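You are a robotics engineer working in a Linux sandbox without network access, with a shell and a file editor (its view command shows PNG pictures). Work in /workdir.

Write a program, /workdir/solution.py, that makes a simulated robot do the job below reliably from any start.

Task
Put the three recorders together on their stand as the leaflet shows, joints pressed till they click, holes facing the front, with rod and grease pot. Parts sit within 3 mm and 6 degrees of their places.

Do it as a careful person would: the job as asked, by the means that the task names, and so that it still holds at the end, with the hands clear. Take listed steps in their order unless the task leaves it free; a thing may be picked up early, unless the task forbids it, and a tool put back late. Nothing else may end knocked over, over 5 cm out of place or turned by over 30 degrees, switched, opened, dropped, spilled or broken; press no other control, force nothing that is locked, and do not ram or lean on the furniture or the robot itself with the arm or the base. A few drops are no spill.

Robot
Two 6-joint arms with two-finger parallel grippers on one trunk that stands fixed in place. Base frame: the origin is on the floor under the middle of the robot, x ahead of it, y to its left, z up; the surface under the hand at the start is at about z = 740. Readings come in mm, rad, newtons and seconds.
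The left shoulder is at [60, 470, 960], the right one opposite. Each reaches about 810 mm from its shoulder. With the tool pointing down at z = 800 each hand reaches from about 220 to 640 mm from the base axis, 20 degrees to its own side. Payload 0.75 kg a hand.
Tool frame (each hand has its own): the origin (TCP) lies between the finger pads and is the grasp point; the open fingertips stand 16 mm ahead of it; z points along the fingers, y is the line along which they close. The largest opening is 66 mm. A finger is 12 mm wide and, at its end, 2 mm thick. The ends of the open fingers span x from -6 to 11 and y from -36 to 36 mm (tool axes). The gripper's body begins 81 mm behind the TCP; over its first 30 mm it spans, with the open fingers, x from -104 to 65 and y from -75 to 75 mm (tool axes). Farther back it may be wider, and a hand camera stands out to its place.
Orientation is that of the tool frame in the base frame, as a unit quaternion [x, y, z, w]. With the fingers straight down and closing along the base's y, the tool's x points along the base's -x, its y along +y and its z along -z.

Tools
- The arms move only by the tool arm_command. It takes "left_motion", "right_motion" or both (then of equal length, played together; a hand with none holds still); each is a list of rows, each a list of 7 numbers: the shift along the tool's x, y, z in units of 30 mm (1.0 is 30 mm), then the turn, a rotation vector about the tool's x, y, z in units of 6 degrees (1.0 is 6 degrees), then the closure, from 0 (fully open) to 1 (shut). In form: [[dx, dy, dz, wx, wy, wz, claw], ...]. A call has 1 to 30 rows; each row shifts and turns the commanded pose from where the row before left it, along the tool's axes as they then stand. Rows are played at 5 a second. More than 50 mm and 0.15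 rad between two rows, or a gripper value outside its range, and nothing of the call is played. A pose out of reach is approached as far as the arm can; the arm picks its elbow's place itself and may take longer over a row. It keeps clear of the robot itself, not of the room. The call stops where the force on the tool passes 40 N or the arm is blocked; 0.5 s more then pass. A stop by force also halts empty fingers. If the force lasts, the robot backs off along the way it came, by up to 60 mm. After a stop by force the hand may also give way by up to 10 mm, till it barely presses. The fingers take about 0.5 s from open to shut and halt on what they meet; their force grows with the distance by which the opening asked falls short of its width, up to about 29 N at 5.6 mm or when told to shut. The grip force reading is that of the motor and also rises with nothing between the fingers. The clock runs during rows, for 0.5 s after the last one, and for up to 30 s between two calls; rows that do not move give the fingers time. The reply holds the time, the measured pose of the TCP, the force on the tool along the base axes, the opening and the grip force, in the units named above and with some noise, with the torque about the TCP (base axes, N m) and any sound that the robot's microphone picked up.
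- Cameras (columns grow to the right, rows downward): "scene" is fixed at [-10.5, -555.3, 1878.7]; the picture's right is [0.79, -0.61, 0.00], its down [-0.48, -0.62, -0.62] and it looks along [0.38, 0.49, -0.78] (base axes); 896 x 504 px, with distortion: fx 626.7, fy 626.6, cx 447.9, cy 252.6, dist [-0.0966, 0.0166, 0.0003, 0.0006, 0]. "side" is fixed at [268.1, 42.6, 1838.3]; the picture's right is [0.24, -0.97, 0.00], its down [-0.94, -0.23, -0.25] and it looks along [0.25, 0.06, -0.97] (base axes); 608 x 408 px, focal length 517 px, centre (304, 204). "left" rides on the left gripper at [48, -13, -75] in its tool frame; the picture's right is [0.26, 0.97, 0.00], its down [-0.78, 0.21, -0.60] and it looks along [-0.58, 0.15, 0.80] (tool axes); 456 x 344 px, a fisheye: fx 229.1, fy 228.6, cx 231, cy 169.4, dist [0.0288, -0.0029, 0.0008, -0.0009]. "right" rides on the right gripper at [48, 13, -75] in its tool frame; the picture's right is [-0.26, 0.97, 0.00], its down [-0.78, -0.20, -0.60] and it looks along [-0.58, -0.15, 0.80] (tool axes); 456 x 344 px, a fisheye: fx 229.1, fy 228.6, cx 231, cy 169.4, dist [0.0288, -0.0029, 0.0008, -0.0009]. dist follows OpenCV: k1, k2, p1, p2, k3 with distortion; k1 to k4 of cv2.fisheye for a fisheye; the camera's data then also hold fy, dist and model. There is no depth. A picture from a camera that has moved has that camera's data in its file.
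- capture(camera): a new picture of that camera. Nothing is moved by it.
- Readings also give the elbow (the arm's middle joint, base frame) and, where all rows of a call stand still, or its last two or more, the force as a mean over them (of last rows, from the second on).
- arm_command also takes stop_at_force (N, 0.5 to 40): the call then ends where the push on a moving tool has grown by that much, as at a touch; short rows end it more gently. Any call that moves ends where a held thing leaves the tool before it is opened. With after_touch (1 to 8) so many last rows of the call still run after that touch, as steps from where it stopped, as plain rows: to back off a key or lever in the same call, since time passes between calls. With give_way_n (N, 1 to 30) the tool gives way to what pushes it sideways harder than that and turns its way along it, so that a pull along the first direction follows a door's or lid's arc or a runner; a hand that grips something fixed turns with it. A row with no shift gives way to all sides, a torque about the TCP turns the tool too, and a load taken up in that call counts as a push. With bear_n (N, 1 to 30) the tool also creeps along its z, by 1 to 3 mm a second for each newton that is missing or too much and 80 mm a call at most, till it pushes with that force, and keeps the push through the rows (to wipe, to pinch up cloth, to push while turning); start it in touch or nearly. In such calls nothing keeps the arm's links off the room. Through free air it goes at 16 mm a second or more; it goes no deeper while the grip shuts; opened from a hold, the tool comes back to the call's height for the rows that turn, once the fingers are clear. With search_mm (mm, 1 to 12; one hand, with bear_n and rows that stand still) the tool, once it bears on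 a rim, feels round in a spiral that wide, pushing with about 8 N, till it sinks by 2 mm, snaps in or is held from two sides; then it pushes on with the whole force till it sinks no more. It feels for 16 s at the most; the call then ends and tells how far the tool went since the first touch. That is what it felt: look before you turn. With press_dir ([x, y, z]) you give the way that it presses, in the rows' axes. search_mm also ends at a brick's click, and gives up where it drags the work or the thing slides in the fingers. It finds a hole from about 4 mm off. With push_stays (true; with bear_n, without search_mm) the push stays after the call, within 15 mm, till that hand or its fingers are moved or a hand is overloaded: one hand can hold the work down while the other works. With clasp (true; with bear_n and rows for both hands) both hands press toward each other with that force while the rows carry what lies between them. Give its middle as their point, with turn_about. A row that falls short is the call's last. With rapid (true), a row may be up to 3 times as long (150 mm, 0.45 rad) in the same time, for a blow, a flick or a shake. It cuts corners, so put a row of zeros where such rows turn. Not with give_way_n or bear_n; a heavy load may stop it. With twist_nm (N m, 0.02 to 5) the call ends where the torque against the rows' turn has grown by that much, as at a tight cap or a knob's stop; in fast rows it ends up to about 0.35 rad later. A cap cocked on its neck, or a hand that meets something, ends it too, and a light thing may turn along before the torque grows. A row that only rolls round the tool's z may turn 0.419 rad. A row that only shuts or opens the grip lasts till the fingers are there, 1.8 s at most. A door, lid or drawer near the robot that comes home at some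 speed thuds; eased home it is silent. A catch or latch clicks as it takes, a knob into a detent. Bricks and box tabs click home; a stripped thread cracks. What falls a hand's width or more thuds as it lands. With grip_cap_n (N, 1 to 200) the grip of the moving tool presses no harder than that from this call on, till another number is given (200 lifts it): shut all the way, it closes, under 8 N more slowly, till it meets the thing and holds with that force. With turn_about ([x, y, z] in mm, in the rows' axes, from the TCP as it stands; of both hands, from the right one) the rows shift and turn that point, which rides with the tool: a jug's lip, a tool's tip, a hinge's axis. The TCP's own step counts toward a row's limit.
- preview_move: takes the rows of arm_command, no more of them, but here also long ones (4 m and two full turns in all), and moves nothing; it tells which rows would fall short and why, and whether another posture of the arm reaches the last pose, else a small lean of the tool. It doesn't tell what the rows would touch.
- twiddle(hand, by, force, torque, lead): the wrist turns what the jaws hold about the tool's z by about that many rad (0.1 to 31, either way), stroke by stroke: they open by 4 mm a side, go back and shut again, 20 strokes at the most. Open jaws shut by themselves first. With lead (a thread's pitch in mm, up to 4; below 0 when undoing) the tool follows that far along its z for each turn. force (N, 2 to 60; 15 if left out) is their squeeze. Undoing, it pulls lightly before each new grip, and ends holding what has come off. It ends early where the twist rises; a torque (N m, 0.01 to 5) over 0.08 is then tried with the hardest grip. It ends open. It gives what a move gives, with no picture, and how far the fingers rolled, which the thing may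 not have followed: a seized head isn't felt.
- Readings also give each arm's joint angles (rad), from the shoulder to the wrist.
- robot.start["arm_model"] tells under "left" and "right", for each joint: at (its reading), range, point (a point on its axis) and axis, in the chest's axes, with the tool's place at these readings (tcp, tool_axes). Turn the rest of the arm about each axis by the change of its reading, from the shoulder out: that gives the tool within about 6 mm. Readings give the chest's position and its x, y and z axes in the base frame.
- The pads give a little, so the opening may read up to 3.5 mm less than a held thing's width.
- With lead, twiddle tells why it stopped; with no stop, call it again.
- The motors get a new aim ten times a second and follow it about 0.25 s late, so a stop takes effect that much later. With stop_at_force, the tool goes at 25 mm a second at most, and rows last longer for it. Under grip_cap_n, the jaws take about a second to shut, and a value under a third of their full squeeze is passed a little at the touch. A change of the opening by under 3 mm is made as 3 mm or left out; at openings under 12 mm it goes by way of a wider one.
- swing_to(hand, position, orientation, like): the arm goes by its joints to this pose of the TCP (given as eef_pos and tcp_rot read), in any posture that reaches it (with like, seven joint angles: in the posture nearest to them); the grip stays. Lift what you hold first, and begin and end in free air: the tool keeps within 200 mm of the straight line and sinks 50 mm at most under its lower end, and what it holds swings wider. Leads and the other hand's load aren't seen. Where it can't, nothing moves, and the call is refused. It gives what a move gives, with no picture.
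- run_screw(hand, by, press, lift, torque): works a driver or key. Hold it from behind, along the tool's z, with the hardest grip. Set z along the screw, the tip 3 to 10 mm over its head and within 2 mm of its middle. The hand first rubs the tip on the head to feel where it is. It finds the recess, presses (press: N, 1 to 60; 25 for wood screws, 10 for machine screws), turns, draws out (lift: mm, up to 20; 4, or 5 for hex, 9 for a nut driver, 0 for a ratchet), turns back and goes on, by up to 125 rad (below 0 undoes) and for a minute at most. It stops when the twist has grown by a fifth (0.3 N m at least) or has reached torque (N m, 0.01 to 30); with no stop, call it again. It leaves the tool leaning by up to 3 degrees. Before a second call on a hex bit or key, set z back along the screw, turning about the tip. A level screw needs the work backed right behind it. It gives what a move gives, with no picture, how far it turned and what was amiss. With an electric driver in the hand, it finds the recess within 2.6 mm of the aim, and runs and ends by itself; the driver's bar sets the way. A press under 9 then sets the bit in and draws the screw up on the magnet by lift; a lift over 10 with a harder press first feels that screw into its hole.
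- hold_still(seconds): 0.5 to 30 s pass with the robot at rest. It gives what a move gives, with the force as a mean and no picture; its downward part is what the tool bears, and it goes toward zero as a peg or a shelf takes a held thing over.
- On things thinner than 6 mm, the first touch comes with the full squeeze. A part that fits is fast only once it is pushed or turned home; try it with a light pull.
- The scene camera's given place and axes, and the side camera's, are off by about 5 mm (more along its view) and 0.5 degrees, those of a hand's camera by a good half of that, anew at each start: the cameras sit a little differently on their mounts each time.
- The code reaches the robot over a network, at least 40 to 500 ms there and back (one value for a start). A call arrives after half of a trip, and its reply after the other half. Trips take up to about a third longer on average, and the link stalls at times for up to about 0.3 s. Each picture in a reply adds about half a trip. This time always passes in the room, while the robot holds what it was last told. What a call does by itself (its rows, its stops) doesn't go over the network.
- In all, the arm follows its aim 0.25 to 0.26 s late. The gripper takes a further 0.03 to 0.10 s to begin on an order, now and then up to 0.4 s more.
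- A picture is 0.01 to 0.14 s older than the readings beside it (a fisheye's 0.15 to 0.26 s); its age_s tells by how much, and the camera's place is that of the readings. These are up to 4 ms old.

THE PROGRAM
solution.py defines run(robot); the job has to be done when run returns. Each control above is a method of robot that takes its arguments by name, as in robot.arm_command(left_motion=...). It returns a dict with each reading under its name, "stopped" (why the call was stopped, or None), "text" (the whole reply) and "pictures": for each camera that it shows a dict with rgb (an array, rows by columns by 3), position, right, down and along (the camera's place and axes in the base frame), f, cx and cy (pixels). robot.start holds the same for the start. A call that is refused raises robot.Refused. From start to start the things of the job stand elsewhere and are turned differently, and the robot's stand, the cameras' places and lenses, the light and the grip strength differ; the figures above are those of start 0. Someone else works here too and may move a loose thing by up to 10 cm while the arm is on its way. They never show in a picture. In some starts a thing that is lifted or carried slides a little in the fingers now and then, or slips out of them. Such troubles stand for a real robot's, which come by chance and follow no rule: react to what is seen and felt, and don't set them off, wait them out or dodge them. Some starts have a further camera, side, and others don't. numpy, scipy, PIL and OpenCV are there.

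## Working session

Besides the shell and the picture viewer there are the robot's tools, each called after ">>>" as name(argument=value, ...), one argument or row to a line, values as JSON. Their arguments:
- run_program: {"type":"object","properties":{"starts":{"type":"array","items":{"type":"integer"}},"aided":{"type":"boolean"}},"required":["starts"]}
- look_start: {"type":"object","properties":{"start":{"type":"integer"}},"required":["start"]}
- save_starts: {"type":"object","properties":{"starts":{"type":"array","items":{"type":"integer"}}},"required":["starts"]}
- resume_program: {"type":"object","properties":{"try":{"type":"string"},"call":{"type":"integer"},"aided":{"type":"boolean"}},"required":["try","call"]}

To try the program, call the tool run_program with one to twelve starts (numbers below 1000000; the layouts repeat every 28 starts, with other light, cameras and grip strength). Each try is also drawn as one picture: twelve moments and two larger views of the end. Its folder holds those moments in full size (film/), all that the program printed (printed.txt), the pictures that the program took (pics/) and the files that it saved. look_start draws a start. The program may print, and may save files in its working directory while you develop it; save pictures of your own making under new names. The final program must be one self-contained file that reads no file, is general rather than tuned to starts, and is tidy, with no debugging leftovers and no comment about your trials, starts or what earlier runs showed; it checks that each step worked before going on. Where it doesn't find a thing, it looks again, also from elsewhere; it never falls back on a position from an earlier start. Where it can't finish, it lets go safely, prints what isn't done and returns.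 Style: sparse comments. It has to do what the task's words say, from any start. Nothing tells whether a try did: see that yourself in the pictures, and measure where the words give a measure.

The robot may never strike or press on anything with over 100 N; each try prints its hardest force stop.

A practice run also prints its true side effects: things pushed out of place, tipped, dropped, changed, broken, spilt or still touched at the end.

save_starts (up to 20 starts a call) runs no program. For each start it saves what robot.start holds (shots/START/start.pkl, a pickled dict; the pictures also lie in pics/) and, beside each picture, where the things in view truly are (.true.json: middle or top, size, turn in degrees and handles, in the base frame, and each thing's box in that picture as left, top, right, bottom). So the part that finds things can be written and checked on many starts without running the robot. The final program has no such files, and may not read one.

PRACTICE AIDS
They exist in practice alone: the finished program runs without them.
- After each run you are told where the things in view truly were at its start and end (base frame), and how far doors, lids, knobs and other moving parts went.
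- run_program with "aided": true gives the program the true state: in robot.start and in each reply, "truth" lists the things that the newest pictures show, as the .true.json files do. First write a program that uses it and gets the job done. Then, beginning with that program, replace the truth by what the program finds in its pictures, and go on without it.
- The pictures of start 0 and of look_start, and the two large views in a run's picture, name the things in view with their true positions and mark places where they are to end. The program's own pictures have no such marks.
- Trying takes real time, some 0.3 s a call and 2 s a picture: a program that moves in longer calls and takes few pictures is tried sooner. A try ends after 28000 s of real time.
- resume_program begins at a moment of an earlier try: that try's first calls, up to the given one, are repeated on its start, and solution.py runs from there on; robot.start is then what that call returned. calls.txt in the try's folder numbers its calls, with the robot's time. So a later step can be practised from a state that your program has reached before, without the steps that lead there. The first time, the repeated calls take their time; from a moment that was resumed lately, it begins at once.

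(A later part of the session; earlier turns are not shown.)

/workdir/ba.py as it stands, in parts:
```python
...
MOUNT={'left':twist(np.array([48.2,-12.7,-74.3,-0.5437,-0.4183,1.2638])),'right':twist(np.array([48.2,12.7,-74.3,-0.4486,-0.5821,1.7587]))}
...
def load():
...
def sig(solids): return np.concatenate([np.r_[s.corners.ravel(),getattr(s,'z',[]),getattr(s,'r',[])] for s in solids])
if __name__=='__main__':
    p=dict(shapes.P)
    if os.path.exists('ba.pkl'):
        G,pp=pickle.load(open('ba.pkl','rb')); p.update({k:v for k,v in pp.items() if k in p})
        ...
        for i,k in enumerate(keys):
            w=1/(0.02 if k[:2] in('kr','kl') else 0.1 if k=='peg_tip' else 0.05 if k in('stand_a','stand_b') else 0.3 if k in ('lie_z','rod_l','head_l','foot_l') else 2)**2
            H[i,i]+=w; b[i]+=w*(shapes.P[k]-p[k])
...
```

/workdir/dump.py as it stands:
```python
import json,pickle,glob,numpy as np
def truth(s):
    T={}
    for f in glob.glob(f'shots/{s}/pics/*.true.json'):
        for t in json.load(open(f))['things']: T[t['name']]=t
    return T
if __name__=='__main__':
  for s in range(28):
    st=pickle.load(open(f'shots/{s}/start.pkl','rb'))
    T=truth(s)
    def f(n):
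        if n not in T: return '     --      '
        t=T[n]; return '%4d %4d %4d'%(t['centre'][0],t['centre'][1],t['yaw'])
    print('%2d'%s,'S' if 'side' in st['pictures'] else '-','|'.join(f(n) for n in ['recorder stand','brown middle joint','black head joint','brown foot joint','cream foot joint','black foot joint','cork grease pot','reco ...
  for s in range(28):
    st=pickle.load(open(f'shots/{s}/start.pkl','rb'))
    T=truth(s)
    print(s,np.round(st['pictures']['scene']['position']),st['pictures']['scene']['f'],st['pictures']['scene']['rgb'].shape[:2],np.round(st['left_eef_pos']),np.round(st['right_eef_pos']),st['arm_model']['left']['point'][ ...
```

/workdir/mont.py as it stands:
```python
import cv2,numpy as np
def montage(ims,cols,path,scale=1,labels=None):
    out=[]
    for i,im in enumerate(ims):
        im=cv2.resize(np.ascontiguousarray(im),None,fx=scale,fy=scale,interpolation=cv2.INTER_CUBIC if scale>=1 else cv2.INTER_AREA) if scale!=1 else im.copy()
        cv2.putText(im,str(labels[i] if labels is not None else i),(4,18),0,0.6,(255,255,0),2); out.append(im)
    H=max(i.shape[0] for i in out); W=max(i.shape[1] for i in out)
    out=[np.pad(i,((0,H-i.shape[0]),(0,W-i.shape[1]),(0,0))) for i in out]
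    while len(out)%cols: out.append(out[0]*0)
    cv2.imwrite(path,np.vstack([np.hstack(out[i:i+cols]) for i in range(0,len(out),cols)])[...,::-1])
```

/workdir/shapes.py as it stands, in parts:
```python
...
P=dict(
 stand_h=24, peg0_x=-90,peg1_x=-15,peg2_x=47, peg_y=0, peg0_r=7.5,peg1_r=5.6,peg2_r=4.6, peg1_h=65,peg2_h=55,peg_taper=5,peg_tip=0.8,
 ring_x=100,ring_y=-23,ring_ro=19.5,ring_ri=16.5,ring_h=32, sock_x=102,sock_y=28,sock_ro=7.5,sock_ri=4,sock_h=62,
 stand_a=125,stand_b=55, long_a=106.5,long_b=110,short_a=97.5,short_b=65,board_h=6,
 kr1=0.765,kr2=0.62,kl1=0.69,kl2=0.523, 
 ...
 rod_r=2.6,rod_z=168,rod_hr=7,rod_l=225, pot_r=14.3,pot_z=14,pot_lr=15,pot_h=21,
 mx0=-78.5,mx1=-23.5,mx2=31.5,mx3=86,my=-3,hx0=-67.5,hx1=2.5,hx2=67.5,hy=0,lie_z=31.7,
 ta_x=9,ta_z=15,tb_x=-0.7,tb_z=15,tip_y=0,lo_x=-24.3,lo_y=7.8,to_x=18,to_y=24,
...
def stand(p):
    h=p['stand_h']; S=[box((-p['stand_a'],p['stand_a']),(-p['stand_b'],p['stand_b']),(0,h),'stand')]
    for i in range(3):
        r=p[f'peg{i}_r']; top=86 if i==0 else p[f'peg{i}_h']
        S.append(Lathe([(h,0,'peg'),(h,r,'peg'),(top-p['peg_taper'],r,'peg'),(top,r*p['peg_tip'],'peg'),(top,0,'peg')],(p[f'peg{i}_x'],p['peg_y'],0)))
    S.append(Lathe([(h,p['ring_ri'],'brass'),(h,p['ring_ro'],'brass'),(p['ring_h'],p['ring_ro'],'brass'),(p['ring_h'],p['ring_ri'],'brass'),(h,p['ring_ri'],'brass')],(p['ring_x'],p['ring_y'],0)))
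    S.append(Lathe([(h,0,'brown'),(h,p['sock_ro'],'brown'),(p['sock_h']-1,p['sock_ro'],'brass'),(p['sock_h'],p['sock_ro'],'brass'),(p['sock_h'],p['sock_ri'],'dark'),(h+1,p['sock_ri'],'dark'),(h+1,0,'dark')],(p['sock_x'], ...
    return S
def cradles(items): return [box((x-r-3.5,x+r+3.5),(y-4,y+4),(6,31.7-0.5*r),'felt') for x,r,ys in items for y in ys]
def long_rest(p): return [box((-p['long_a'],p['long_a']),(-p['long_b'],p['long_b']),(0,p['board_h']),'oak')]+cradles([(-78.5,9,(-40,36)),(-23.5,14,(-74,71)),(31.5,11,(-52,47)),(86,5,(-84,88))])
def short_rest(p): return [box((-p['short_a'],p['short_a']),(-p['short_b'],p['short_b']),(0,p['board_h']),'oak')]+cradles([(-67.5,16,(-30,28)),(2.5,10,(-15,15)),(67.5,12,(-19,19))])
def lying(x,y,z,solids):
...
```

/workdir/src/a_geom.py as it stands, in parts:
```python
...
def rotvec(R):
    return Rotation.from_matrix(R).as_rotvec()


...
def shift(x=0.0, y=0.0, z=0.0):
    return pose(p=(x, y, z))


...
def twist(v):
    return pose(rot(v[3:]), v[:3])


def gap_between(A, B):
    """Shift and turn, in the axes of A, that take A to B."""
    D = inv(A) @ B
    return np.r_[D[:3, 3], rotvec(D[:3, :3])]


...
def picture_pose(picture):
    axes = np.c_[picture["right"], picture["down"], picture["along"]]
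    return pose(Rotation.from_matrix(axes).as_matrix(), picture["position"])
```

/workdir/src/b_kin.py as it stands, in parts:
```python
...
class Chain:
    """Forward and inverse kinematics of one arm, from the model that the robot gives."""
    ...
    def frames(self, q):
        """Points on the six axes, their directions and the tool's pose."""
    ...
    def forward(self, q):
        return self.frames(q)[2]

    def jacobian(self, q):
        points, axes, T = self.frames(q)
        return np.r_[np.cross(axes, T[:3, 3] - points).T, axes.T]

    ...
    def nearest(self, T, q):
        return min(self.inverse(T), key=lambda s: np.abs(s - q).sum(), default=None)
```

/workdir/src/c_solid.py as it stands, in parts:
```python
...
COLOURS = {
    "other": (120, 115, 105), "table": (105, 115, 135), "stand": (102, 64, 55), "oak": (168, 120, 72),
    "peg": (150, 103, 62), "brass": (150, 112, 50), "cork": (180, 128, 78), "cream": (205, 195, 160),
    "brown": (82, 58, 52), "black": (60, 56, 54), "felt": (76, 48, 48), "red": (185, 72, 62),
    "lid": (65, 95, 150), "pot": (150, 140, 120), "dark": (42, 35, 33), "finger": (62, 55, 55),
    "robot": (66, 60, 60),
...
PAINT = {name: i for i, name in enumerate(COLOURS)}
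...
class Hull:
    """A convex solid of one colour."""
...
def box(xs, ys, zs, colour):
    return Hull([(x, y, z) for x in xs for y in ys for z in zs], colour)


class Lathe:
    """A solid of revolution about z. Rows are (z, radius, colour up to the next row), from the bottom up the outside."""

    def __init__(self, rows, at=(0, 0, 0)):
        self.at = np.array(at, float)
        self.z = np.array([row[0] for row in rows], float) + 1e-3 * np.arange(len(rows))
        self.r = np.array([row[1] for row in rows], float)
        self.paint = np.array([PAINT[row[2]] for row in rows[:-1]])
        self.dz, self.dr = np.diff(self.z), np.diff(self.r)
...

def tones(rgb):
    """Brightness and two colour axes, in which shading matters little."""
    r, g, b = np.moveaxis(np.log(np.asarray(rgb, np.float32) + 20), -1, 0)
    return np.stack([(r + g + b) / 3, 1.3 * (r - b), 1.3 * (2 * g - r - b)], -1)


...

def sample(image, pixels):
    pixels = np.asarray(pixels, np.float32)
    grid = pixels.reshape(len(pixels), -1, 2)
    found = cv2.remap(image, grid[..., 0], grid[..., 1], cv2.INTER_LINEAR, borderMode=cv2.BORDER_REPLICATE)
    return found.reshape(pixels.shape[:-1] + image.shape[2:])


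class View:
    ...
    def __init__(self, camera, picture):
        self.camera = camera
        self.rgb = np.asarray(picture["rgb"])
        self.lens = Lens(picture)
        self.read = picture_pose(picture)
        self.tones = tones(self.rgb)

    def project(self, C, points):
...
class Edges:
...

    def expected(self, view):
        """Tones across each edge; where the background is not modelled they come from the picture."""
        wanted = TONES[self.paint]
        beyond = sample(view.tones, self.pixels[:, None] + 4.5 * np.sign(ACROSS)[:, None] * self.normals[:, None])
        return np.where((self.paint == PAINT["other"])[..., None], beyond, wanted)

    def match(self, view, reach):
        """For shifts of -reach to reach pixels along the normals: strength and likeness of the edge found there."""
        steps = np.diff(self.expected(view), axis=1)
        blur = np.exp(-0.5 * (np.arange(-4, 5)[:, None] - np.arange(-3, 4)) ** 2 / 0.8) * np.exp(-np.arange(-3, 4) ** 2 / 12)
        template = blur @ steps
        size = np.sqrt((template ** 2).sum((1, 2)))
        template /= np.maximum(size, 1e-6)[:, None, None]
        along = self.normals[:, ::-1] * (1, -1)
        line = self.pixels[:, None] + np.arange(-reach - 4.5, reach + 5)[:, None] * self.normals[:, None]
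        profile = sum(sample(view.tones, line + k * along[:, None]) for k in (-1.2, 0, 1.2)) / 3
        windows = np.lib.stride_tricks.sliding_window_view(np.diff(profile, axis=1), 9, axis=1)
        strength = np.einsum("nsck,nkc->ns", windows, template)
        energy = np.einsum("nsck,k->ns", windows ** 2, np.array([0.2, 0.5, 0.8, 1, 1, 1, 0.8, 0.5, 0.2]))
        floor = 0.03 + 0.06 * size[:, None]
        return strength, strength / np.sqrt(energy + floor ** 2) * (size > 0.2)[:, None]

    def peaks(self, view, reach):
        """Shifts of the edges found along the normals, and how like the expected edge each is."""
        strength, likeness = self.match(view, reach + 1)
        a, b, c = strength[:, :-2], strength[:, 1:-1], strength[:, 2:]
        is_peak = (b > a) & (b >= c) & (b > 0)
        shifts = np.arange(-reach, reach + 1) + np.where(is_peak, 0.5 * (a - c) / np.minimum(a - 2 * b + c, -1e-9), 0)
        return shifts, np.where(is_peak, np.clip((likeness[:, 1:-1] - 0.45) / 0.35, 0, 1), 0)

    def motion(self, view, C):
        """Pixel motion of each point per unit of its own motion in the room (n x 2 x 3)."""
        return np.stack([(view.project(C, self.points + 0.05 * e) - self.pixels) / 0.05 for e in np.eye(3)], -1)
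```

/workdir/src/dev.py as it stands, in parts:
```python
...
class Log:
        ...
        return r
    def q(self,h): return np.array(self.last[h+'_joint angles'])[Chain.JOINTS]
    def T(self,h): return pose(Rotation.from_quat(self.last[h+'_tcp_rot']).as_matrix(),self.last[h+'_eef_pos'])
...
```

```bash
cd /workdir; python3 - <<'E'
s=open('src/c_solid.py').read()
a=s.index('def tones(rgb)'); b=s.index('def sample(')
s=s[:a]+'''import os
GAMMA = float(os.environ.get('GAMMA', 1.0))
OPPONENT = np.array([[1 / 3, 1 / 3, 1 / 3], [1.3, 0, -1.3], [-1.3, 2.6, -1.3]], np.float32)
PALETTE = np.array(list(COLOURS.values()), np.float32)
ACROSS = np.arange(-3.5, 4)


def tones(rgb):
    """Brightness and two colour axes, in which shading matters little."""
    return np.log(np.asarray(rgb, np.float32) + 20) @ OPPONENT.T


'''+s[b:]
s=s.replace("        self.rgb = np.asarray(picture[\"rgb\"])\n","        self.rgb = np.asarray(picture[\"rgb\"], np.float32)\n").replace("        self.tones = tones(self.rgb)\n","")
a=s.index('    def expected(self'); b=s.index('    def motion(')
s=s[:a]+'''    def expected(self, view):
        """Colours across each edge; where the background is not modelled they come from the picture."""
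        beyond = sample(view.rgb, self.pixels[:, None] + 4.5 * np.sign(ACROSS)[:, None] * self.normals[:, None])
        return np.where((self.paint == PAINT["other"])[..., None], beyond, PALETTE[self.paint])

    def peaks(self, view, reach):
        """Shifts of the edges found along the normals, and how like the expected edge each is."""
        colours = self.expected(view)
        light = colours ** GAMMA
        level = light[:, 2:6].mean(1, keepdims=True) + 20 ** GAMMA
        blur = np.exp(-(np.arange(-4, 5)[:, None] - np.arange(-3, 4)) ** 2 / 1.6 - np.arange(-3, 4) ** 2 / 12)
        along = self.normals[:, ::-1] * (1, -1)
        line = self.pixels[:, None] + np.arange(-reach - 5.5, reach + 6)[:, None] * self.normals[:, None]
        profile = sum(sample(view.rgb, line + k * along[:, None]) for k in (-1.2, 0, 1.2)) / 3

        def correlate(seen, wanted):
            windows = np.lib.stride_tricks.sliding_window_view(np.diff(seen, axis=1), 9, axis=1)
            template = blur @ np.diff(wanted, axis=1)
            return np.einsum("nsck,nkc->ns", windows, template), windows, np.sqrt((template ** 2).sum((1, 2)))[:, None]

        strength = correlate(profile ** GAMMA / level @ OPPONENT.T, light / level @ OPPONENT.T)[0]
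        likeness, windows, size = correlate(tones(profile), tones(colours))
        energy = np.einsum("nsck,k->ns", windows ** 2, np.array([0.2, 0.5, 0.8, 1, 1, 1, 0.8, 0.5, 0.2]))
        likeness *= (size > 0.2) / np.maximum(size, 0.2) / np.sqrt(energy + (0.03 + 0.06 * size) ** 2)
        a, b, c = strength[:, :-2], strength[:, 1:-1], strength[:, 2:]
        is_peak = (b > a) & (b >= c) & (b > 0)
        shifts = np.arange(-reach, reach + 1) + np.where(is_peak, 0.5 * (a - c) / np.minimum(a - 2 * b + c, -1e-9), 0)
        return shifts, np.where(is_peak, np.clip((likeness[:, 1:-1] - 0.45) / 0.35, 0, 1), 0)

'''+s[b:]
open('src/c_solid.py','w').write(s)
s=open('ba.py').read()
s=s.replace("'ba.pkl'","FN").replace("FREE=[","FN=os.environ.get('FN','ba.pkl')\nFREE=[",1)
open('ba.py','w').write(s)
E
export OMP_NUM_THREADS=1 OPENBLAS_NUM_THREADS=1; cp ba.pkl ba1.pkl; cp ba.pkl ba2.pkl; (GAMMA=1 FN=ba1.pkl python3 ba.py 4 1.0 > o1.txt &  GAMMA=2.2 FN=ba2.pkl python3 ba.py 4 1.0 > o2.txt; wait); for f in o1.txt o2.txt; do tail -6 $f | sed 's/([0-9.]*)//g'; done
```

```text
3 174603 0.39698391700667496 0.7551014371758145 30.69838833808899
stand_h=19.9, peg0_x=-87.8, peg1_x=-15.7, peg2_x=46.2, peg_y=0.4, peg0_r=6.9, peg1_r=5.0, peg2_r=4.0, peg1_h=66.1, peg2_h=55.1, peg_taper=6.8, peg_tip=0.3, ring_x=98.2, ring_y=-23.8, ring_ro=19.5, ring_ri=15.3, ring_h=28.3, sock_x=102.1, sock_y=28.1, sock_ro=8.2, sock_ri=3.3, sock_h=59.9, stand_a=123.7, stand_b=53.8, long_a=105.4, long_b=108.7, short_a=97.3, short_b=64.6, board_h=5.1, kr1=0.793, kr2=0.631, kl1=0.689, kl2=0.517, mid_body=187.9, mid_t0=16.7, mid_t1=20.8, mid_r0=11.9, mid_r1=14.1, mid_c0=9.6, mid_c1=11.7, foot_l=101.2, f_ringh=6.6, f_ringr=21.1, f_r1=18.9, f_z2=18.6, f_r2=14.9, f_z3=32.8, f_r3=11.7, f_z4=52.3, f_r4=11.4, f_z5=77.2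, f_r5=16.3, f_z6=89.3, f_r6=17.3, f_r7=15.4, f_sock=10.4, head_l=177.5, h_r0=15.8, h_z1=9.9, h_r1=18.5, h_z2=28.0, h_r2=17.6, h_z3=42.1, h_r3=14.1, h_z4=46.2, h_ring=17.1, h_r4=14.8, h_z5=124.0, h_r5=15.3, h_z6=128.0, h_r6=15.1, h_z7=141.0, h_r7=17.7, h_z8=155.9, h_r8=15.2, h_r9=9.0, h_sock=12.5, rod_r=2.8, rod_z=170.0, rod_hr=6.6, rod_l=222.1, pot_r=14.9, pot_z=12.4, pot_lr=14.9, pot_h=19.2, mx0=-77.7, mx1=-23.3, mx2=31.3, mx3=85.2, my=-2.8, hx0=-67.4, hx1=2.5, hx2=67.5, hy=0.6, lie_z=29.6, ta_x=9.4, ta_z=12.4, tb_x=-0.2, tb_z=13.0, tip_y=0.0, lo_x=-26.2, lo_y=7.3, to_x=19.2, to_y=21.9
0 [array([ 1.1 ,  0.1 , -4.7 , -0.36,  0.31, -0.26]), array([ 0.27,  3.74, -5.78, -0.02,  0.05,  0.05])] []
1 [array([-0.95, -0.18,  5.38,  0.04,  0.15,  0.04]), array([ 0.39,  1.05, -3.27,  0.15,  0.01,  0.21])] []
2 [array([-1.16,  1.4 ,  1.98, -0.01,  0.44,  0.16]), array([-0.69,  2.38,  0.66,  0.33,  0.18,  0.55])] []
9 [array([ 3.53,  1.03, -2.91, -0.37,  0.41,  0.05]), array([ 3.1 , -3.02,  0.96, -0.09, -1.24,  1.17])] []
3 153727 0.39048085641639135 0.6683230215339986 30.229339838027954
stand_h=20.4, peg0_x=-88.0, peg1_x=-15.8, peg2_x=46.1, peg_y=0.2, peg0_r=6.5, peg1_r=4.5, peg2_r=3.7, peg1_h=65.9, peg2_h=54.5, peg_taper=6.4, peg_tip=0.3, ring_x=98.2, ring_y=-23.9, ring_ro=20.2, ring_ri=14.6, ring_h=28.3, sock_x=102.1, sock_y=28.1, sock_ro=8.3, sock_ri=3.5, sock_h=60.1, stand_a=123.9, stand_b=53.9, long_a=104.9, long_b=108.3, short_a=96.7, short_b=64.1, board_h=6.2, kr1=0.746, kr2=0.639, kl1=0.686, kl2=0.520, mid_body=188.5, mid_t0=16.5, mid_t1=20.6, mid_r0=12.4, mid_r1=14.6, mid_c0=9.4, mid_c1=11.5, foot_l=101.7, f_ringh=6.9, f_ringr=21.2, f_r1=19.2, f_z2=20.8, f_r2=14.7, f_z3=35.7, f_r3=12.0, f_z4=53.7, f_r4=12.0, f_z5=77.9, f_r5=16.8, f_z6=89.9, f_r6=17.6, f_r7=15.8, f_sock=10.7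, head_l=177.7, h_r0=16.3, h_z1=10.0, h_r1=19.1, h_z2=27.9, h_r2=18.2, h_z3=42.3, h_r3=14.3, h_z4=46.2, h_ring=16.7, h_r4=15.2, h_z5=124.1, h_r5=15.8, h_z6=127.9, h_r6=15.1, h_z7=140.9, h_r7=18.3, h_z8=156.8, h_r8=15.5, h_r9=9.3, h_sock=13.5, rod_r=2.5, rod_z=170.2, rod_hr=6.5, rod_l=222.5, pot_r=14.7, pot_z=11.7, pot_lr=14.9, pot_h=19.6, mx0=-77.9, mx1=-23.5, mx2=31.1, mx3=85.2, my=-2.8, hx0=-67.1, hx1=2.6, hx2=67.5, hy=0.4, lie_z=30.1, ta_x=9.7, ta_z=12.3, tb_x=-0.3, tb_z=13.3, tip_y=-0.1, lo_x=-26.3, lo_y=7.2, to_x=19.3, to_y=21.8
0 [array([ 1.12,  0.15, -4.75, -0.36,  0.3 , -0.26]), array([ 0.28,  3.8 , -5.82,  0.01,  0.05,  0.06])] []
1 [array([-0.9 , -0.72,  5.93, -0.07,  0.15,  0.03]), array([ 0.25,  0.94, -3.22,  0.1 ,  0.06,  0.13])] ['r13', 'r27']
2 [array([-1.04,  1.45,  1.86, -0.01,  0.38,  0.2 ]), array([-0.64,  1.82,  1.26,  0.21,  0.14,  0.59])] ['r83']
9 [array([ 3.61,  1.1 , -2.95, -0.35,  0.37,  0.07]), array([ 2.93, -3.  ,  1.67,  0.1 , -1.1 ,  1.18])] []
```

```bash
cd /workdir; python3 - <<'E'
s=open('src/c_solid.py').read()
s=s.replace("import os\nGAMMA = float(os.environ.get('GAMMA', 1.0))","GAMMA = 1.8")
s=s.replace('''class Lathe:''','''def board(a, b, h, bevel, colour):
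    rings = [(bevel, 0), (0, bevel), (0, h - bevel), (bevel, h)]
    return Hull([(x * (a - d), y * (b - d), z) for d, z in rings for x in (-1, 1) for y in (-1, 1)], colour)


class Lathe:''')
open('src/c_solid.py','w').write(s)
s=open('shapes.py').read()
s=s.replace("box((-p['stand_a'],p['stand_a']),(-p['stand_b'],p['stand_b']),(0,h),'stand')","board(p['stand_a'],p['stand_b'],h,p['stand_bev'],'stand')")
s=s.replace("box((-p['long_a'],p['long_a']),(-p['long_b'],p['long_b']),(0,p['board_h']),'oak')","board(p['long_a'],p['long_b'],p['board_h'],p['board_bev'],'oak')")
s=s.replace("box((-p['short_a'],p['short_a']),(-p['short_b'],p['short_b']),(0,p['board_h']),'oak')","board(p['short_a'],p['short_b'],p['board_h'],p['board_bev'],'oak')")
s=s.replace("stand_h=24,","stand_h=22,stand_bev=1.5,board_bev=1,").replace("board_h=6,","board_h=8,").replace("lie_z=31.7","lie_z=31.8").replace("(6,31.7-0.5*r)","(8,31.7-0.5*r)")
s=s.replace("peg0_x=-90,peg1_x=-15,peg2_x=47","peg0_x=-88,peg1_x=-16,peg2_x=46").replace("ring_x=100,ring_y=-23","ring_x=98,ring_y=-24").replace("peg1_h=65,peg2_h=55","peg1_h=68,peg2_h=57").replace("peg_tip=0.8","peg_tip=0.5")
open('shapes.py','w').write(s)
s=open('ba.py').read()
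s=s.replace("0.05 if k in('stand_a','stand_b') else 0.3 if k in ('lie_z','rod_l','head_l','foot_l')","0.003 if k in('stand_a','stand_b','lie_z','long_a','long_b','short_a','short_b','mx0','mx3','hx0','hx2') else 0.1 if k in ('rod_l','head_l','foot_l')")
open('ba.py','w').write(s)
import pickle
G,p=pickle.load(open('ba2.pkl','rb'))
for k in 'stand_h peg1_h peg2_h ring_h sock_h board_h lie_z foot_l f_z2 f_z3 f_z4 f_z5 f_z6 pot_z pot_h'.split(): p[k]+=1.8
for g in G:
    for sh in g['shots']: sh['C'][2,3]+=1.8
pickle.dump((G,p),open('ba.pkl','wb'))
E
export OMP_NUM_THREADS=1 OPENBLAS_NUM_THREADS=1; python3 ba.py 6 1.2 | sed 's/([0-9.]*)//g'
```

```text
0 164426 0.4618227916391126 0.7168189689334585 31.181302309036255
1 159806 0.4151334518982922 0.7247661558355677 32.383065938949585
2 159360 0.40682377993541446 0.7233071909940281 32.77559447288513
3 158709 0.405845897618112 0.7236832030802095 30.137836456298828
4 159169 0.406299110151113 0.7227402105061114 28.796955823898315
5 158993 0.4056274446715309 0.7228324224899761 29.229840517044067
stand_h=24.4, stand_bev=4.2, board_bev=2.7, peg0_x=-88.5, peg1_x=-16.0, peg2_x=46.3, peg_y=0.3, peg0_r=6.7, peg1_r=4.7, peg2_r=3.8, peg1_h=66.0, peg2_h=55.1, peg_taper=5.0, peg_tip=0.6, ring_x=98.5, ring_y=-24.0, ring_ro=20.2, ring_ri=14.9, ring_h=30.1, sock_x=102.5, sock_y=28.3, sock_ro=8.3, sock_ri=3.7, sock_h=62.1, stand_a=125.0, stand_b=55.0, long_a=106.5, long_b=110.0, short_a=97.5, short_b=65.0, board_h=8.8, kr1=0.759, kr2=0.638, kl1=0.688, kl2=0.520, mid_body=189.8, mid_t0=16.8, mid_t1=20.8, mid_r0=12.4, mid_r1=14.6, mid_c0=9.5, mid_c1=11.6, foot_l=104.1, f_ringh=8.7, f_ringr=21.1, f_r1=19.3, f_z2=20.1, f_r2=15.5, f_z3=33.9, f_r3=12.3, f_z4=54.1, f_r4=11.7, f_z5=80.0, f_r5=16.8, f_z6=92.2, f_r6=17.7, f_r7=15.8, f_sock=10.7, head_l=178.1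, h_r0=16.0, h_z1=9.8, h_r1=19.0, h_z2=27.8, h_r2=18.1, h_z3=42.4, h_r3=14.3, h_z4=46.3, h_ring=16.6, h_r4=15.1, h_z5=124.4, h_r5=15.7, h_z6=128.3, h_r6=15.1, h_z7=141.3, h_r7=18.1, h_z8=157.1, h_r8=15.4, h_r9=9.0, h_sock=14.2, rod_r=2.6, rod_z=171.6, rod_hr=6.5, rod_l=224.5, pot_r=14.4, pot_z=13.2, pot_lr=14.9, pot_h=20.6, mx0=-78.5, mx1=-23.6, mx2=31.5, mx3=86.0, my=-3.0, hx0=-67.5, hx1=2.4, hx2=67.5, hy=0.2, lie_z=31.8, ta_x=9.3, ta_z=13.0, tb_x=-0.2, tb_z=13.2, tip_y=-0.1, lo_x=-26.0, lo_y=7.1, to_x=19.3, to_y=21.7
0 [array([ 1.17,  0.11, -4.63, -0.39,  0.27, -0.29]), array([ 0.24,  3.75, -5.75, -0.05,  0.07,  0.07])] []
1 [array([-0.88,  0.53,  4.88,  0.23,  0.11,  0.06]), array([ 0.22,  0.94, -3.12,  0.08,  0.09,  0.19])] ['r13', 'r27']
2 [array([-1.03,  1.41,  1.98, -0.05,  0.36,  0.16]), array([-0.81,  3.33, -0.01,  0.56,  0.26,  0.47])] ['r83']
9 [array([ 3.66,  1.06, -2.84, -0.39,  0.33,  0.05]), array([ 3.38, -3.18,  1.54, -0.12, -1.38,  1.14])] []
```

```bash
cd /workdir; cat > armfit.py <<'E'
from ba import *
G,p=pickle.load(open('ba.pkl','rb'))
def torque(ch,q,masses=((0.8,0),(0.55,1),(0.9,2))):
    pts,ax,T=ch.frames(q)
    com=[(pts[1]+pts[2])/2,(pts[2]*0.45+pts[3]*0.55),pts[3]+T[:3,2]*85-T[:3,0]*12]
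    tau=np.zeros(6)
    for (m,k),first in zip(masses,(2,4,6)):
        for j in range(first):
            tau[j]+=ax[j]@np.cross((com[k]-pts[j])/1000,-9.81*m*EZ)
    return tau
def data(g,h):
    ch=Chain(g['start'],h); out=[]; prev=None
    for sh in g['shots']:
        if sh['cam']!=h or sh['good']<0.5 or sh['n']<150 or sh['tag']=='finger': continue
        Cr=picture_pose(sh['pic']); q0=np.array(sh['read'][h+'_joint angles'])[ch.JOINTS]; Tr=Cr@inv(MOUNT[h]); q=ch.nearest(Tr,q0)
        if q is None: continue
        qc=ch.nearest(sh['cmd'],q)
        out.append(dict(q=q,Tr=Tr,Tt=sh['C']@inv(MOUNT[h]@twist(g['mount'][h])),tau=torque(ch,q),cov=sh['cov'],qc=qc,dq=q-prev if prev is not None else q*0)); prev=q
    return ch,out
if __name__=='__main__':
  for g in G[1:]:
    for h in HANDS:
        ch,D=data(g,h)
        E=np.array([np.r_[d['Tt'][:3,3]-d['Tr'][:3,3],rotvec(d['Tt'][:3,:3]@d['Tr'][:3,:3].T)] for d in D])
        Js=[ch.jacobian(d['q']) for d in D]; W=np.r_[1,1,1,[200]*3]
        print('==',g['s'],h,len(D),'raw mean',E.mean(0)*[1,1,1,57,57,57],'std',E.std(0)*[1,1,1,57,57,57])
        def feats(d,J,kinds):
            F=[J]
            R=d['Tr'][:3,:3]
            if 'mount' in kinds: F.append(np.block([[R,0*R],[0*R,R/200]]))
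            if 'tau' in kinds: F.append((J*d['tau'])[:,1:5])
            if 'sign' in kinds: F.append((J*np.tanh(d['tau']/0.02))[:,1:])
            if 'dir' in kinds: F.append((J*np.sign(d['dq'])))
            if 'base' in kinds:
                r=d['Tr'][:3,3]-ch.shoulder; F.append(np.c_[np.r_[np.eye(3),0*np.eye(3)],np.r_[np.cross(EX,r),EX]/500,np.r_[np.cross(EY,r),EY]/500])
            if 'gain' in kinds: F.append(J*d['q'])
            return np.hstack(F)
        for kinds in ([],['tau'],['tau','mount'],['tau','mount','sign'],['tau','mount','dir'],['tau','mount','base'],['tau','mount','gain'],['tau','mount','sign','dir'],['tau','mount','sign','dir','base','gain']):
            A=np.vstack([feats(d,J,kinds)*W[:,None] for d,J in zip(D,Js)]); y=(E*W).ravel()
            w=np.ones(len(y))
            for it in range(5):
                x=np.linalg.lstsq(np.vstack([A*w[:,None],np.eye(A.shape[1])*0.05]),np.r_[y*w,np.zeros(A.shape[1])],rcond=None)[0]; r=(y-A@x).reshape(-1,6); w=np.repeat(1/np.sqrt(1+(r**2).mean(1)/4),6)
            print('  %-36s'%' '.join(kinds),1.48*np.median(np.abs(r),0)/W*[1,1,1,57,57,57], (x[:6]/DEG,x[6:10]/DEG) if kinds==['tau'] else '')
E
python3 armfit.py
```

```text
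== 1 left 34 raw mean [ 3.49  3.42  0.22  1.4   1.6  -1.19] std [2.54 2.39 2.39 0.96 0.95 0.94]
                                       [2.85 3.11 2.27 0.42 0.76 0.15] 
  tau                                  [2.75 2.63 0.87 0.48 0.73 0.14] (array([-0.4 ,  2.37, -2.42, -0.5 ,  2.6 , -1.75]), array([-0.16,  0.17,  0.26,  0.43]))
  tau mount                            [1.38 2.09 0.58 0.38 0.29 0.14] 
  tau mount sign                       [1.36 2.12 0.59 0.37 0.29 0.13] 
  tau mount dir                        [1.35 1.86 0.57 0.38 0.35 0.24] 
  tau mount base                       [0.44 0.36 0.41 0.08 0.15 0.04] 
  tau mount gain                       [1.28 0.93 0.74 0.28 0.31 0.31] 
  tau mount sign dir                   [1.41 1.78 0.57 0.37 0.34 0.19] 
  tau mount sign dir base gain         [0.4  0.34 0.38 0.07 0.12 0.04] 
== 1 right 36 raw mean [-2.3   1.42 -3.07  3.16  0.95 -2.54] std [3.66 2.64 3.69 0.55 0.89 1.03]
                                       [1.55 2.18 0.98 0.37 0.39 0.31] 
  tau                                  [1.43 1.85 0.9  0.45 0.41 0.27] (array([-0.66, -1.44,  1.29,  3.11, -2.72,  1.17]), array([ 0.07,  0.19,  0.33, -1.29]))
  tau mount                            [1.39 1.21 0.69 0.32 0.24 0.12] 
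  tau mount sign                       [1.36 1.3  0.69 0.32 0.26 0.12] 
  tau mount dir                        [1.   1.36 0.67 0.28 0.3  0.17] 
  tau mount base                       [0.37 0.41 0.44 0.1  0.07 0.09] 
  tau mount gain                       [0.53 1.12 0.56 0.3  0.24 0.18] 
  tau mount sign dir                   [0.99 1.38 0.66 0.26 0.28 0.17] 
  tau mount sign dir base gain         [0.38 0.3  0.3  0.07 0.09 0.08] 
== 2 left 36 raw mean [ 4.27  5.55 -3.34 -1.11  2.02  0.49] std [3.03 4.14 3.16 0.99 0.9  0.97]
                                       [1.6  2.06 1.97 0.26 0.43 0.23] 
  tau                                  [1.39 1.46 0.87 0.42 0.43 0.24] (array([-1.24,  2.8 , -1.25,  2.16,  2.26, -1.46]), array([-0.19, -0.14, -0.9 , -0.26]))
  tau mount                            [1.38 1.25 0.93 0.31 0.43 0.27] 
  tau mount sign                       [1.41 1.27 0.89 0.32 0.45 0.27] 
  tau mount dir                        [1.28 1.27 1.   0.32 0.44 0.24] 
  tau mount base                       [0.5  0.48 0.52 0.06 0.17 0.04] 
  tau mount gain                       [1.31 1.   0.99 0.3  0.41 0.26] 
  tau mount sign dir                   [1.34 1.32 0.99 0.3  0.44 0.24] 
  tau mount sign dir base gain         [0.39 0.38 0.4  0.07 0.18 0.09] 
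== 2 right 35 raw mean [-0.8  -0.08 -2.78 -2.58  0.12  1.17] std [2.79 2.69 3.9  0.59 0.81 0.87]
                                       [1.92 1.36 1.5  0.62 1.01 0.19] 
  tau                                  [1.66 1.57 1.27 0.47 0.73 0.29] (array([ 0.6 ,  0.94, -0.48, -2.52,  1.21,  0.31]), array([-0.05, -0.03,  1.11,  0.7 ]))
  tau mount                            [0.75 0.94 0.72 0.18 0.15 0.11] 
  tau mount sign                       [0.82 0.95 0.7  0.18 0.13 0.11] 
  tau mount dir                        [0.76 1.02 0.91 0.19 0.15 0.1 ] 
  tau mount base                       [0.34 0.34 0.28 0.05 0.09 0.06] 
  tau mount gain                       [0.5  0.56 0.67 0.16 0.11 0.18] 
  tau mount sign dir                   [0.7  0.91 0.91 0.2  0.15 0.11] 
  tau mount sign dir base gain         [0.31 0.31 0.25 0.07 0.12 0.06] 
== 9 left 35 raw mean [ 0.16 -1.59 -4.24  4.02 -1.25 -4.06] std [4.31 4.1  5.71 0.48 1.12 0.85]
                                       [1.42 1.43 0.86 0.26 0.21 0.12] 
  tau                                  [1.26 1.18 0.73 0.26 0.29 0.15] (array([ 1.67,  1.01, -0.04, -4.57, -0.1 , -1.39]), array([-0.06, -0.05, -0.3 , -0.68]))
  tau mount                            [0.72 0.89 0.67 0.09 0.3  0.07] 
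  tau mount sign                       [0.77 0.8  0.68 0.08 0.29 0.08] 
  tau mount dir                        [0.8  0.9  0.63 0.08 0.32 0.08] 
  tau mount base                       [0.38 0.89 0.53 0.12 0.19 0.08] 
  tau mount gain                       [0.5  0.65 0.65 0.09 0.25 0.1 ] 
  tau mount sign dir                   [0.74 0.79 0.63 0.09 0.31 0.07] 
  tau mount sign dir base gain         [0.51 0.38 0.46 0.15 0.15 0.07] 
== 9 right 36 raw mean [ 1.87 -2.7   8.13 -1.55 -0.16  0.14] std [2.97 3.24 2.01 0.37 0.71 0.56]
                                       [5.59 3.65 2.57 0.78 1.2  0.14] 
  tau                                  [4.77 3.22 2.18 0.43 1.15 0.24] (array([ 0.19, -0.77, -1.04, -1.47,  1.26, -0.02]), array([0.03, 0.19, 0.87, 1.99]))
  tau mount                            [0.72 1.19 0.76 0.32 0.24 0.12] 
  tau mount sign                       [0.69 1.17 0.79 0.32 0.25 0.12] 
  tau mount dir                        [0.82 1.2  0.77 0.3  0.24 0.11] 
  tau mount base                       [0.51 0.45 0.42 0.1  0.15 0.08] 
  tau mount gain                       [0.55 0.7  0.59 0.28 0.19 0.19] 
  tau mount sign dir                   [0.84 1.17 0.78 0.29 0.25 0.12] 
  tau mount sign dir base gain         [0.52 0.43 0.45 0.1  0.15 0.07] 
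```

```bash
cd /workdir; cat > t.py <<'E'
from armfit import *
from scipy.optimize import least_squares
def model(ch,x,d):
    q=d['q']+x[:6]*DEG; q[1:5]+=x[6:10]*DEG*d['tau'][1:5]
    B=shift(*ch.shoulder)@twist(np.r_[x[16:19],x[19:21]*DEG,0])@shift(*-ch.shoulder)
    return B@ch.forward(q)@twist(np.r_[x[10:13],x[13:16]*DEG])
for g in G:
    for h in HANDS:
        ch,D=data(g,h)
        def f(x): return np.r_[np.concatenate([gap_between(model(ch,x,d),d['Tt'])*[1,1,1,250,250,250] for d in D]),x*0.5/np.r_[[3]*6,[1]*4,[5]*3,[2,2,.1],[30]*3,[3]*2]]
        r=least_squares(f,np.zeros(21),loss='soft_l1',f_scale=0.7); x=r.x
        print(g['s'],h[0],'off',x[:6],'k',x[6:10],'tool',x[10:16],'base',x[16:],'res',1.48*np.median(np.abs(r.fun[:-21].reshape(-1,6)),0)/[1,1,1,4.4,4.4,4.4])
print()
for g in G[1:3]:
    for h in HANDS:
        ch,D=data(g,h)
        e=np.array([d['q']-d['qc'] for d in D if d['qc'] is not None])/DEG; t=np.array([d['tau'] for d in D if d['qc'] is not None]); s=np.sign([d['dq'] for d in D if d['qc'] is not None])
        for j in range(6):
            A=np.c_[np.ones(len(e)),t[:,j],s[:,j]]; c=np.linalg.lstsq(A,e[:,j],rcond=None)[0]; print(h,j,'const,tau,dir',c,'res',round((e[:,j]-A@c).std(),2),'tau',round(t[:,j].mean(),2),end=' | ' if j%2==0 else '\n')
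E
python3 t.py
```

```text
0 l off [-0.75  0.13  0.27  2.55  1.45  1.44] k [ 0.01 -0.05  0.02 -0.02] tool [-1.23  0.2   3.91  0.2   0.06 -0.  ] base [ 5.99  4.14  0.74 -0.26 -0.16] res [0.44 0.69 0.74 0.09 0.12 0.08]
0 r off [ 0.32 -0.    0.35 -1.16  0.53  0.01] k [ 0.02 -0.04 -0.01  0.08] tool [-1.29  0.    4.28 -0.18  0.12  0.  ] base [ 2.94 -0.45  1.72 -0.06 -0.13] res [0.44 0.25 0.34 0.11 0.11 0.04]
1 l off [ 0.06  0.24  0.15 -0.54  2.4  -1.33] k [-0.03 -0.13 -0.08 -0.13] tool [-1.99  0.24 -0.86 -0.02 -0.52  0.  ] base [8.12 0.03 0.55 0.13 0.38] res [0.37 0.5  0.28 0.11 0.14 0.06]
1 r off [-0.96 -0.15 -0.27  2.93 -1.96  0.88] k [ 0.01  0.05 -0.2  -0.26] tool [-1.12  0.12  3.03 -0.05  0.01  0.  ] base [-7.83 -3.01 -0.02  0.03  0.22] res [0.32 0.45 0.44 0.08 0.08 0.1 ]
2 l off [-0.61  0.48 -0.12  1.88  1.71 -0.9 ] k [-0.03  0.06  0.13 -0.04] tool [-0.88  0.39  3.81  0.19  0.05  0.  ] base [ 7.65  3.46  2.93 -0.35  0.15] res [0.48 0.53 0.53 0.12 0.08 0.08]
2 r off [ 0.79  0.12  0.26 -2.28  1.08  0.38] k [ 0.01 -0.01 -0.14 -0.14] tool [-2.46  0.07 -0.27  0.11 -0.77  0.  ] base [ 4.36  0.26  0.86 -0.19 -0.16] res [0.33 0.27 0.31 0.08 0.08 0.08]
9 l off [ 1.42  0.08 -0.28 -4.59  0.07 -1.6 ] k [-0.02  0.03  0.03  0.03] tool [-1.04  0.25  4.08  0.11  0.11  0.  ] base [-0.72 -2.41  2.18  0.18  0.49] res [0.52 0.55 0.56 0.17 0.11 0.08]
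9 r off [ 0.37  0.15  0.14 -1.34  0.94  0.27] k [-0.01 -0.06 -0.25 -0.  ] tool [ 3.43 -2.07 -8.99 -0.35 -0.04  0.  ] base [ 4.01 -0.42  1.1  -0.19  0.09] res [0.5  0.4  0.42 0.11 0.14 0.08]

left 0 const,tau,dir [ 0.15  0.   -0.01] res 0.12 tau 0.0 | left 1 const,tau,dir [-0.19  0.19 -0.62] res 0.18 tau 5.23
left 2 const,tau,dir [-0.42  0.25 -0.26] res 0.21 tau 3.25 | left 3 const,tau,dir [-0.01  0.67 -0.06] res 0.27 tau 0.04
left 4 const,tau,dir [ 0.06  0.5  -0.07] res 0.2 tau -0.06 | left 5 const,tau,dir [ 0.14  0.42 -0.14] res 0.31 tau -0.0
right 0 const,tau,dir [-0.05  0.   -0.05] res 0.11 tau 0.0 | right 1 const,tau,dir [-0.21  0.21 -0.72] res 0.21 tau 6.94
right 2 const,tau,dir [-1.41  0.46 -0.17] res 0.34 tau 3.38 | right 3 const,tau,dir [-0.03  0.64 -0.12] res 0.18 tau 0.01
right 4 const,tau,dir [ 0.12  0.42 -0.1 ] res 0.21 tau -0.02 | right 5 const,tau,dir [-0.06  0.88 -0.15] res 0.25 tau 0.0
left 0 const,tau,dir [ 0.12  0.   -0.01] res 0.1 tau 0.0 | left 1 const,tau,dir [ 0.07  0.15 -0.7 ] res 0.23 tau 6.64
left 2 const,tau,dir [ 0.62 -0.06 -0.34] res 0.2 tau 3.46 | left 3 const,tau,dir [-0.03  0.47 -0.16] res 0.16 tau -0.01
left 4 const,tau,dir [ 0.    0.31 -0.2 ] res 0.16 tau 0.05 | left 5 const,tau,dir [ 0.09  2.6  -0.16] res 0.2 tau 0.0
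right 0 const,tau,dir [-0.    0.   -0.05] res 0.08 tau 0.0 | right 1 const,tau,dir [-0.55  0.25 -0.75] res 0.35 tau 7.04
right 2 const,tau,dir [ 0.64 -0.14 -0.41] res 0.38 tau 3.46 | right 3 const,tau,dir [-0.09  0.77 -0.15] res 0.21 tau -0.02
right 4 const,tau,dir [ 0.08  0.29 -0.22] res 0.29 tau 0.06 | right 5 const,tau,dir [ 0.1   0.67 -0.15] res 0.26 tau -0.0
```

```bash
cd /workdir; cat > t.py <<'E'
from armfit import *
for g in G[1:]:
    for h in HANDS:
        ch=Chain(g['start'],h); rows=[]; prev=None
        for sh in g['shots']:
            if sh['cam']!=h or sh['tag']!='random': continue
            r=sh['read']; q0=np.array(r[h+'_joint angles'])[ch.JOINTS]; q=ch.nearest(picture_pose(sh['pic'])@inv(MOUNT[h]),q0); qc=ch.nearest(sh['cmd'],q)
            F=r.get(h+'_mean force',r[h+'_force']); w=np.r_[np.array(F)/1000,r[h+'_moment']]
            if prev is not None and abs(q[4])>0.4: rows.append(((qc-q0)/DEG,ch.jacobian(q).T@w,torque(ch,q),np.sign(q-prev)))
            prev=q
        e,m,t,s=(np.array(a) for a in zip(*rows))
        out=[]
        for j in range(6):
            A=np.c_[m[:,j],t[:,j]*(j in(1,2,3,4))]; c=np.linalg.lstsq(A,e[:,j],rcond=None)[0]
            B=np.c_[s[:,j],s[:,j]*np.abs(t[:,j])*(j in (1,2))]; d=np.linalg.lstsq(B,m[:,j],rcond=None)[0]
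            out.append('%.2f %.2f (%.2f/%.2f) fr %.2f %.2f'%(*c,(e[:,j]-A@c).std(),e[:,j].std(),*d))
        print(g['s'],h[0],' | '.join(out))
E
python3 t.py
python3 -c "
import pickle
from mont import *
import cv2
a=cv2.imread('shots/3/pics/000_scene.png')[0:240,270:450,::-1]; b=cv2.imread('shots/9/pics/000_scene.png')[40:260,230:420,::-1]; c=cv2.imread('shots/5/pics/000_scene.png')[90:310,360:560,::-1];d=cv2.imread('runs/004_start0/pics/021_scene.png')[100:260,330:500,::-1]
montage([np.clip(i*1.7,0,255).astype(np.uint8) for i in (a,b,c,d)],4,'v/a.png',2.4)"
```

```text
1 l 0.13 0.00 (0.13/0.14) fr -0.07 0.00 | -0.24 -0.14 (0.64/0.60) fr -0.35 0.06 | -0.30 -0.12 (0.24/0.35) fr 0.53 -0.40 | 0.02 -0.75 (0.18/0.26) fr -0.02 0.00 | -0.01 -0.44 (0.17/0.20) fr 0.18 0.00 | -3.65 0.00 (0.20/0.23) fr -0.02 0.00
1 r -0.05 0.00 (0.13/0.13) fr 0.03 0.00 | 0.42 -0.16 (0.74/0.72) fr -0.36 0.06 | -0.30 -0.12 (0.22/0.34) fr 0.07 -0.26 | -1.01 -0.79 (0.21/0.29) fr -0.00 0.00 | 0.06 -1.05 (0.21/0.26) fr 0.25 0.00 | 2.10 0.00 (0.25/0.25) fr 0.00 0.00
2 l 0.02 0.00 (0.11/0.11) fr 0.02 0.00 | -0.83 -0.14 (0.69/0.71) fr -0.95 0.13 | -0.40 -0.11 (0.18/0.38) fr -0.36 -0.11 | 0.25 -0.56 (0.23/0.28) fr 0.00 0.00 | 0.05 -0.80 (0.24/0.28) fr 0.16 0.00 | -2.49 0.00 (0.22/0.23) fr -0.02 0.00
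2 r 0.05 0.00 (0.09/0.09) fr 0.03 0.00 | -0.47 -0.12 (0.78/0.76) fr -1.53 0.20 | -0.42 -0.15 (0.39/0.52) fr -2.49 0.51 | 0.17 -0.68 (0.23/0.30) fr 0.01 0.00 | 0.06 -0.81 (0.29/0.33) fr 0.12 0.00 | -3.09 0.00 (0.26/0.28) fr -0.02 0.00Traceback (most recent call last):
  File "/workdir/t.py", line 7, in <module>
    r=sh['read']; q0=np.array(r[h+'_joint angles'])[ch.JOINTS]; q=ch.nearest(picture_pose(sh['pic'])@inv(MOUNT[h]),q0); qc=ch.nearest(sh['cmd'],q)
                                                                                                                           ~~~~~~~~~~^^^^^^^^^^^^^
  File "/workdir/src/b_kin.py", line 67, in nearest
    return min(self.inverse(T), key=lambda s: np.abs(s - q).sum(), default=None)
  File "/workdir/src/b_kin.py", line 67, in <lambda>
    return min(self.inverse(T), key=lambda s: np.abs(s - q).sum(), default=None)
                                                     ~~^~~
TypeError: unsupported operand type(s) for -: 'float' and 'NoneType'
```

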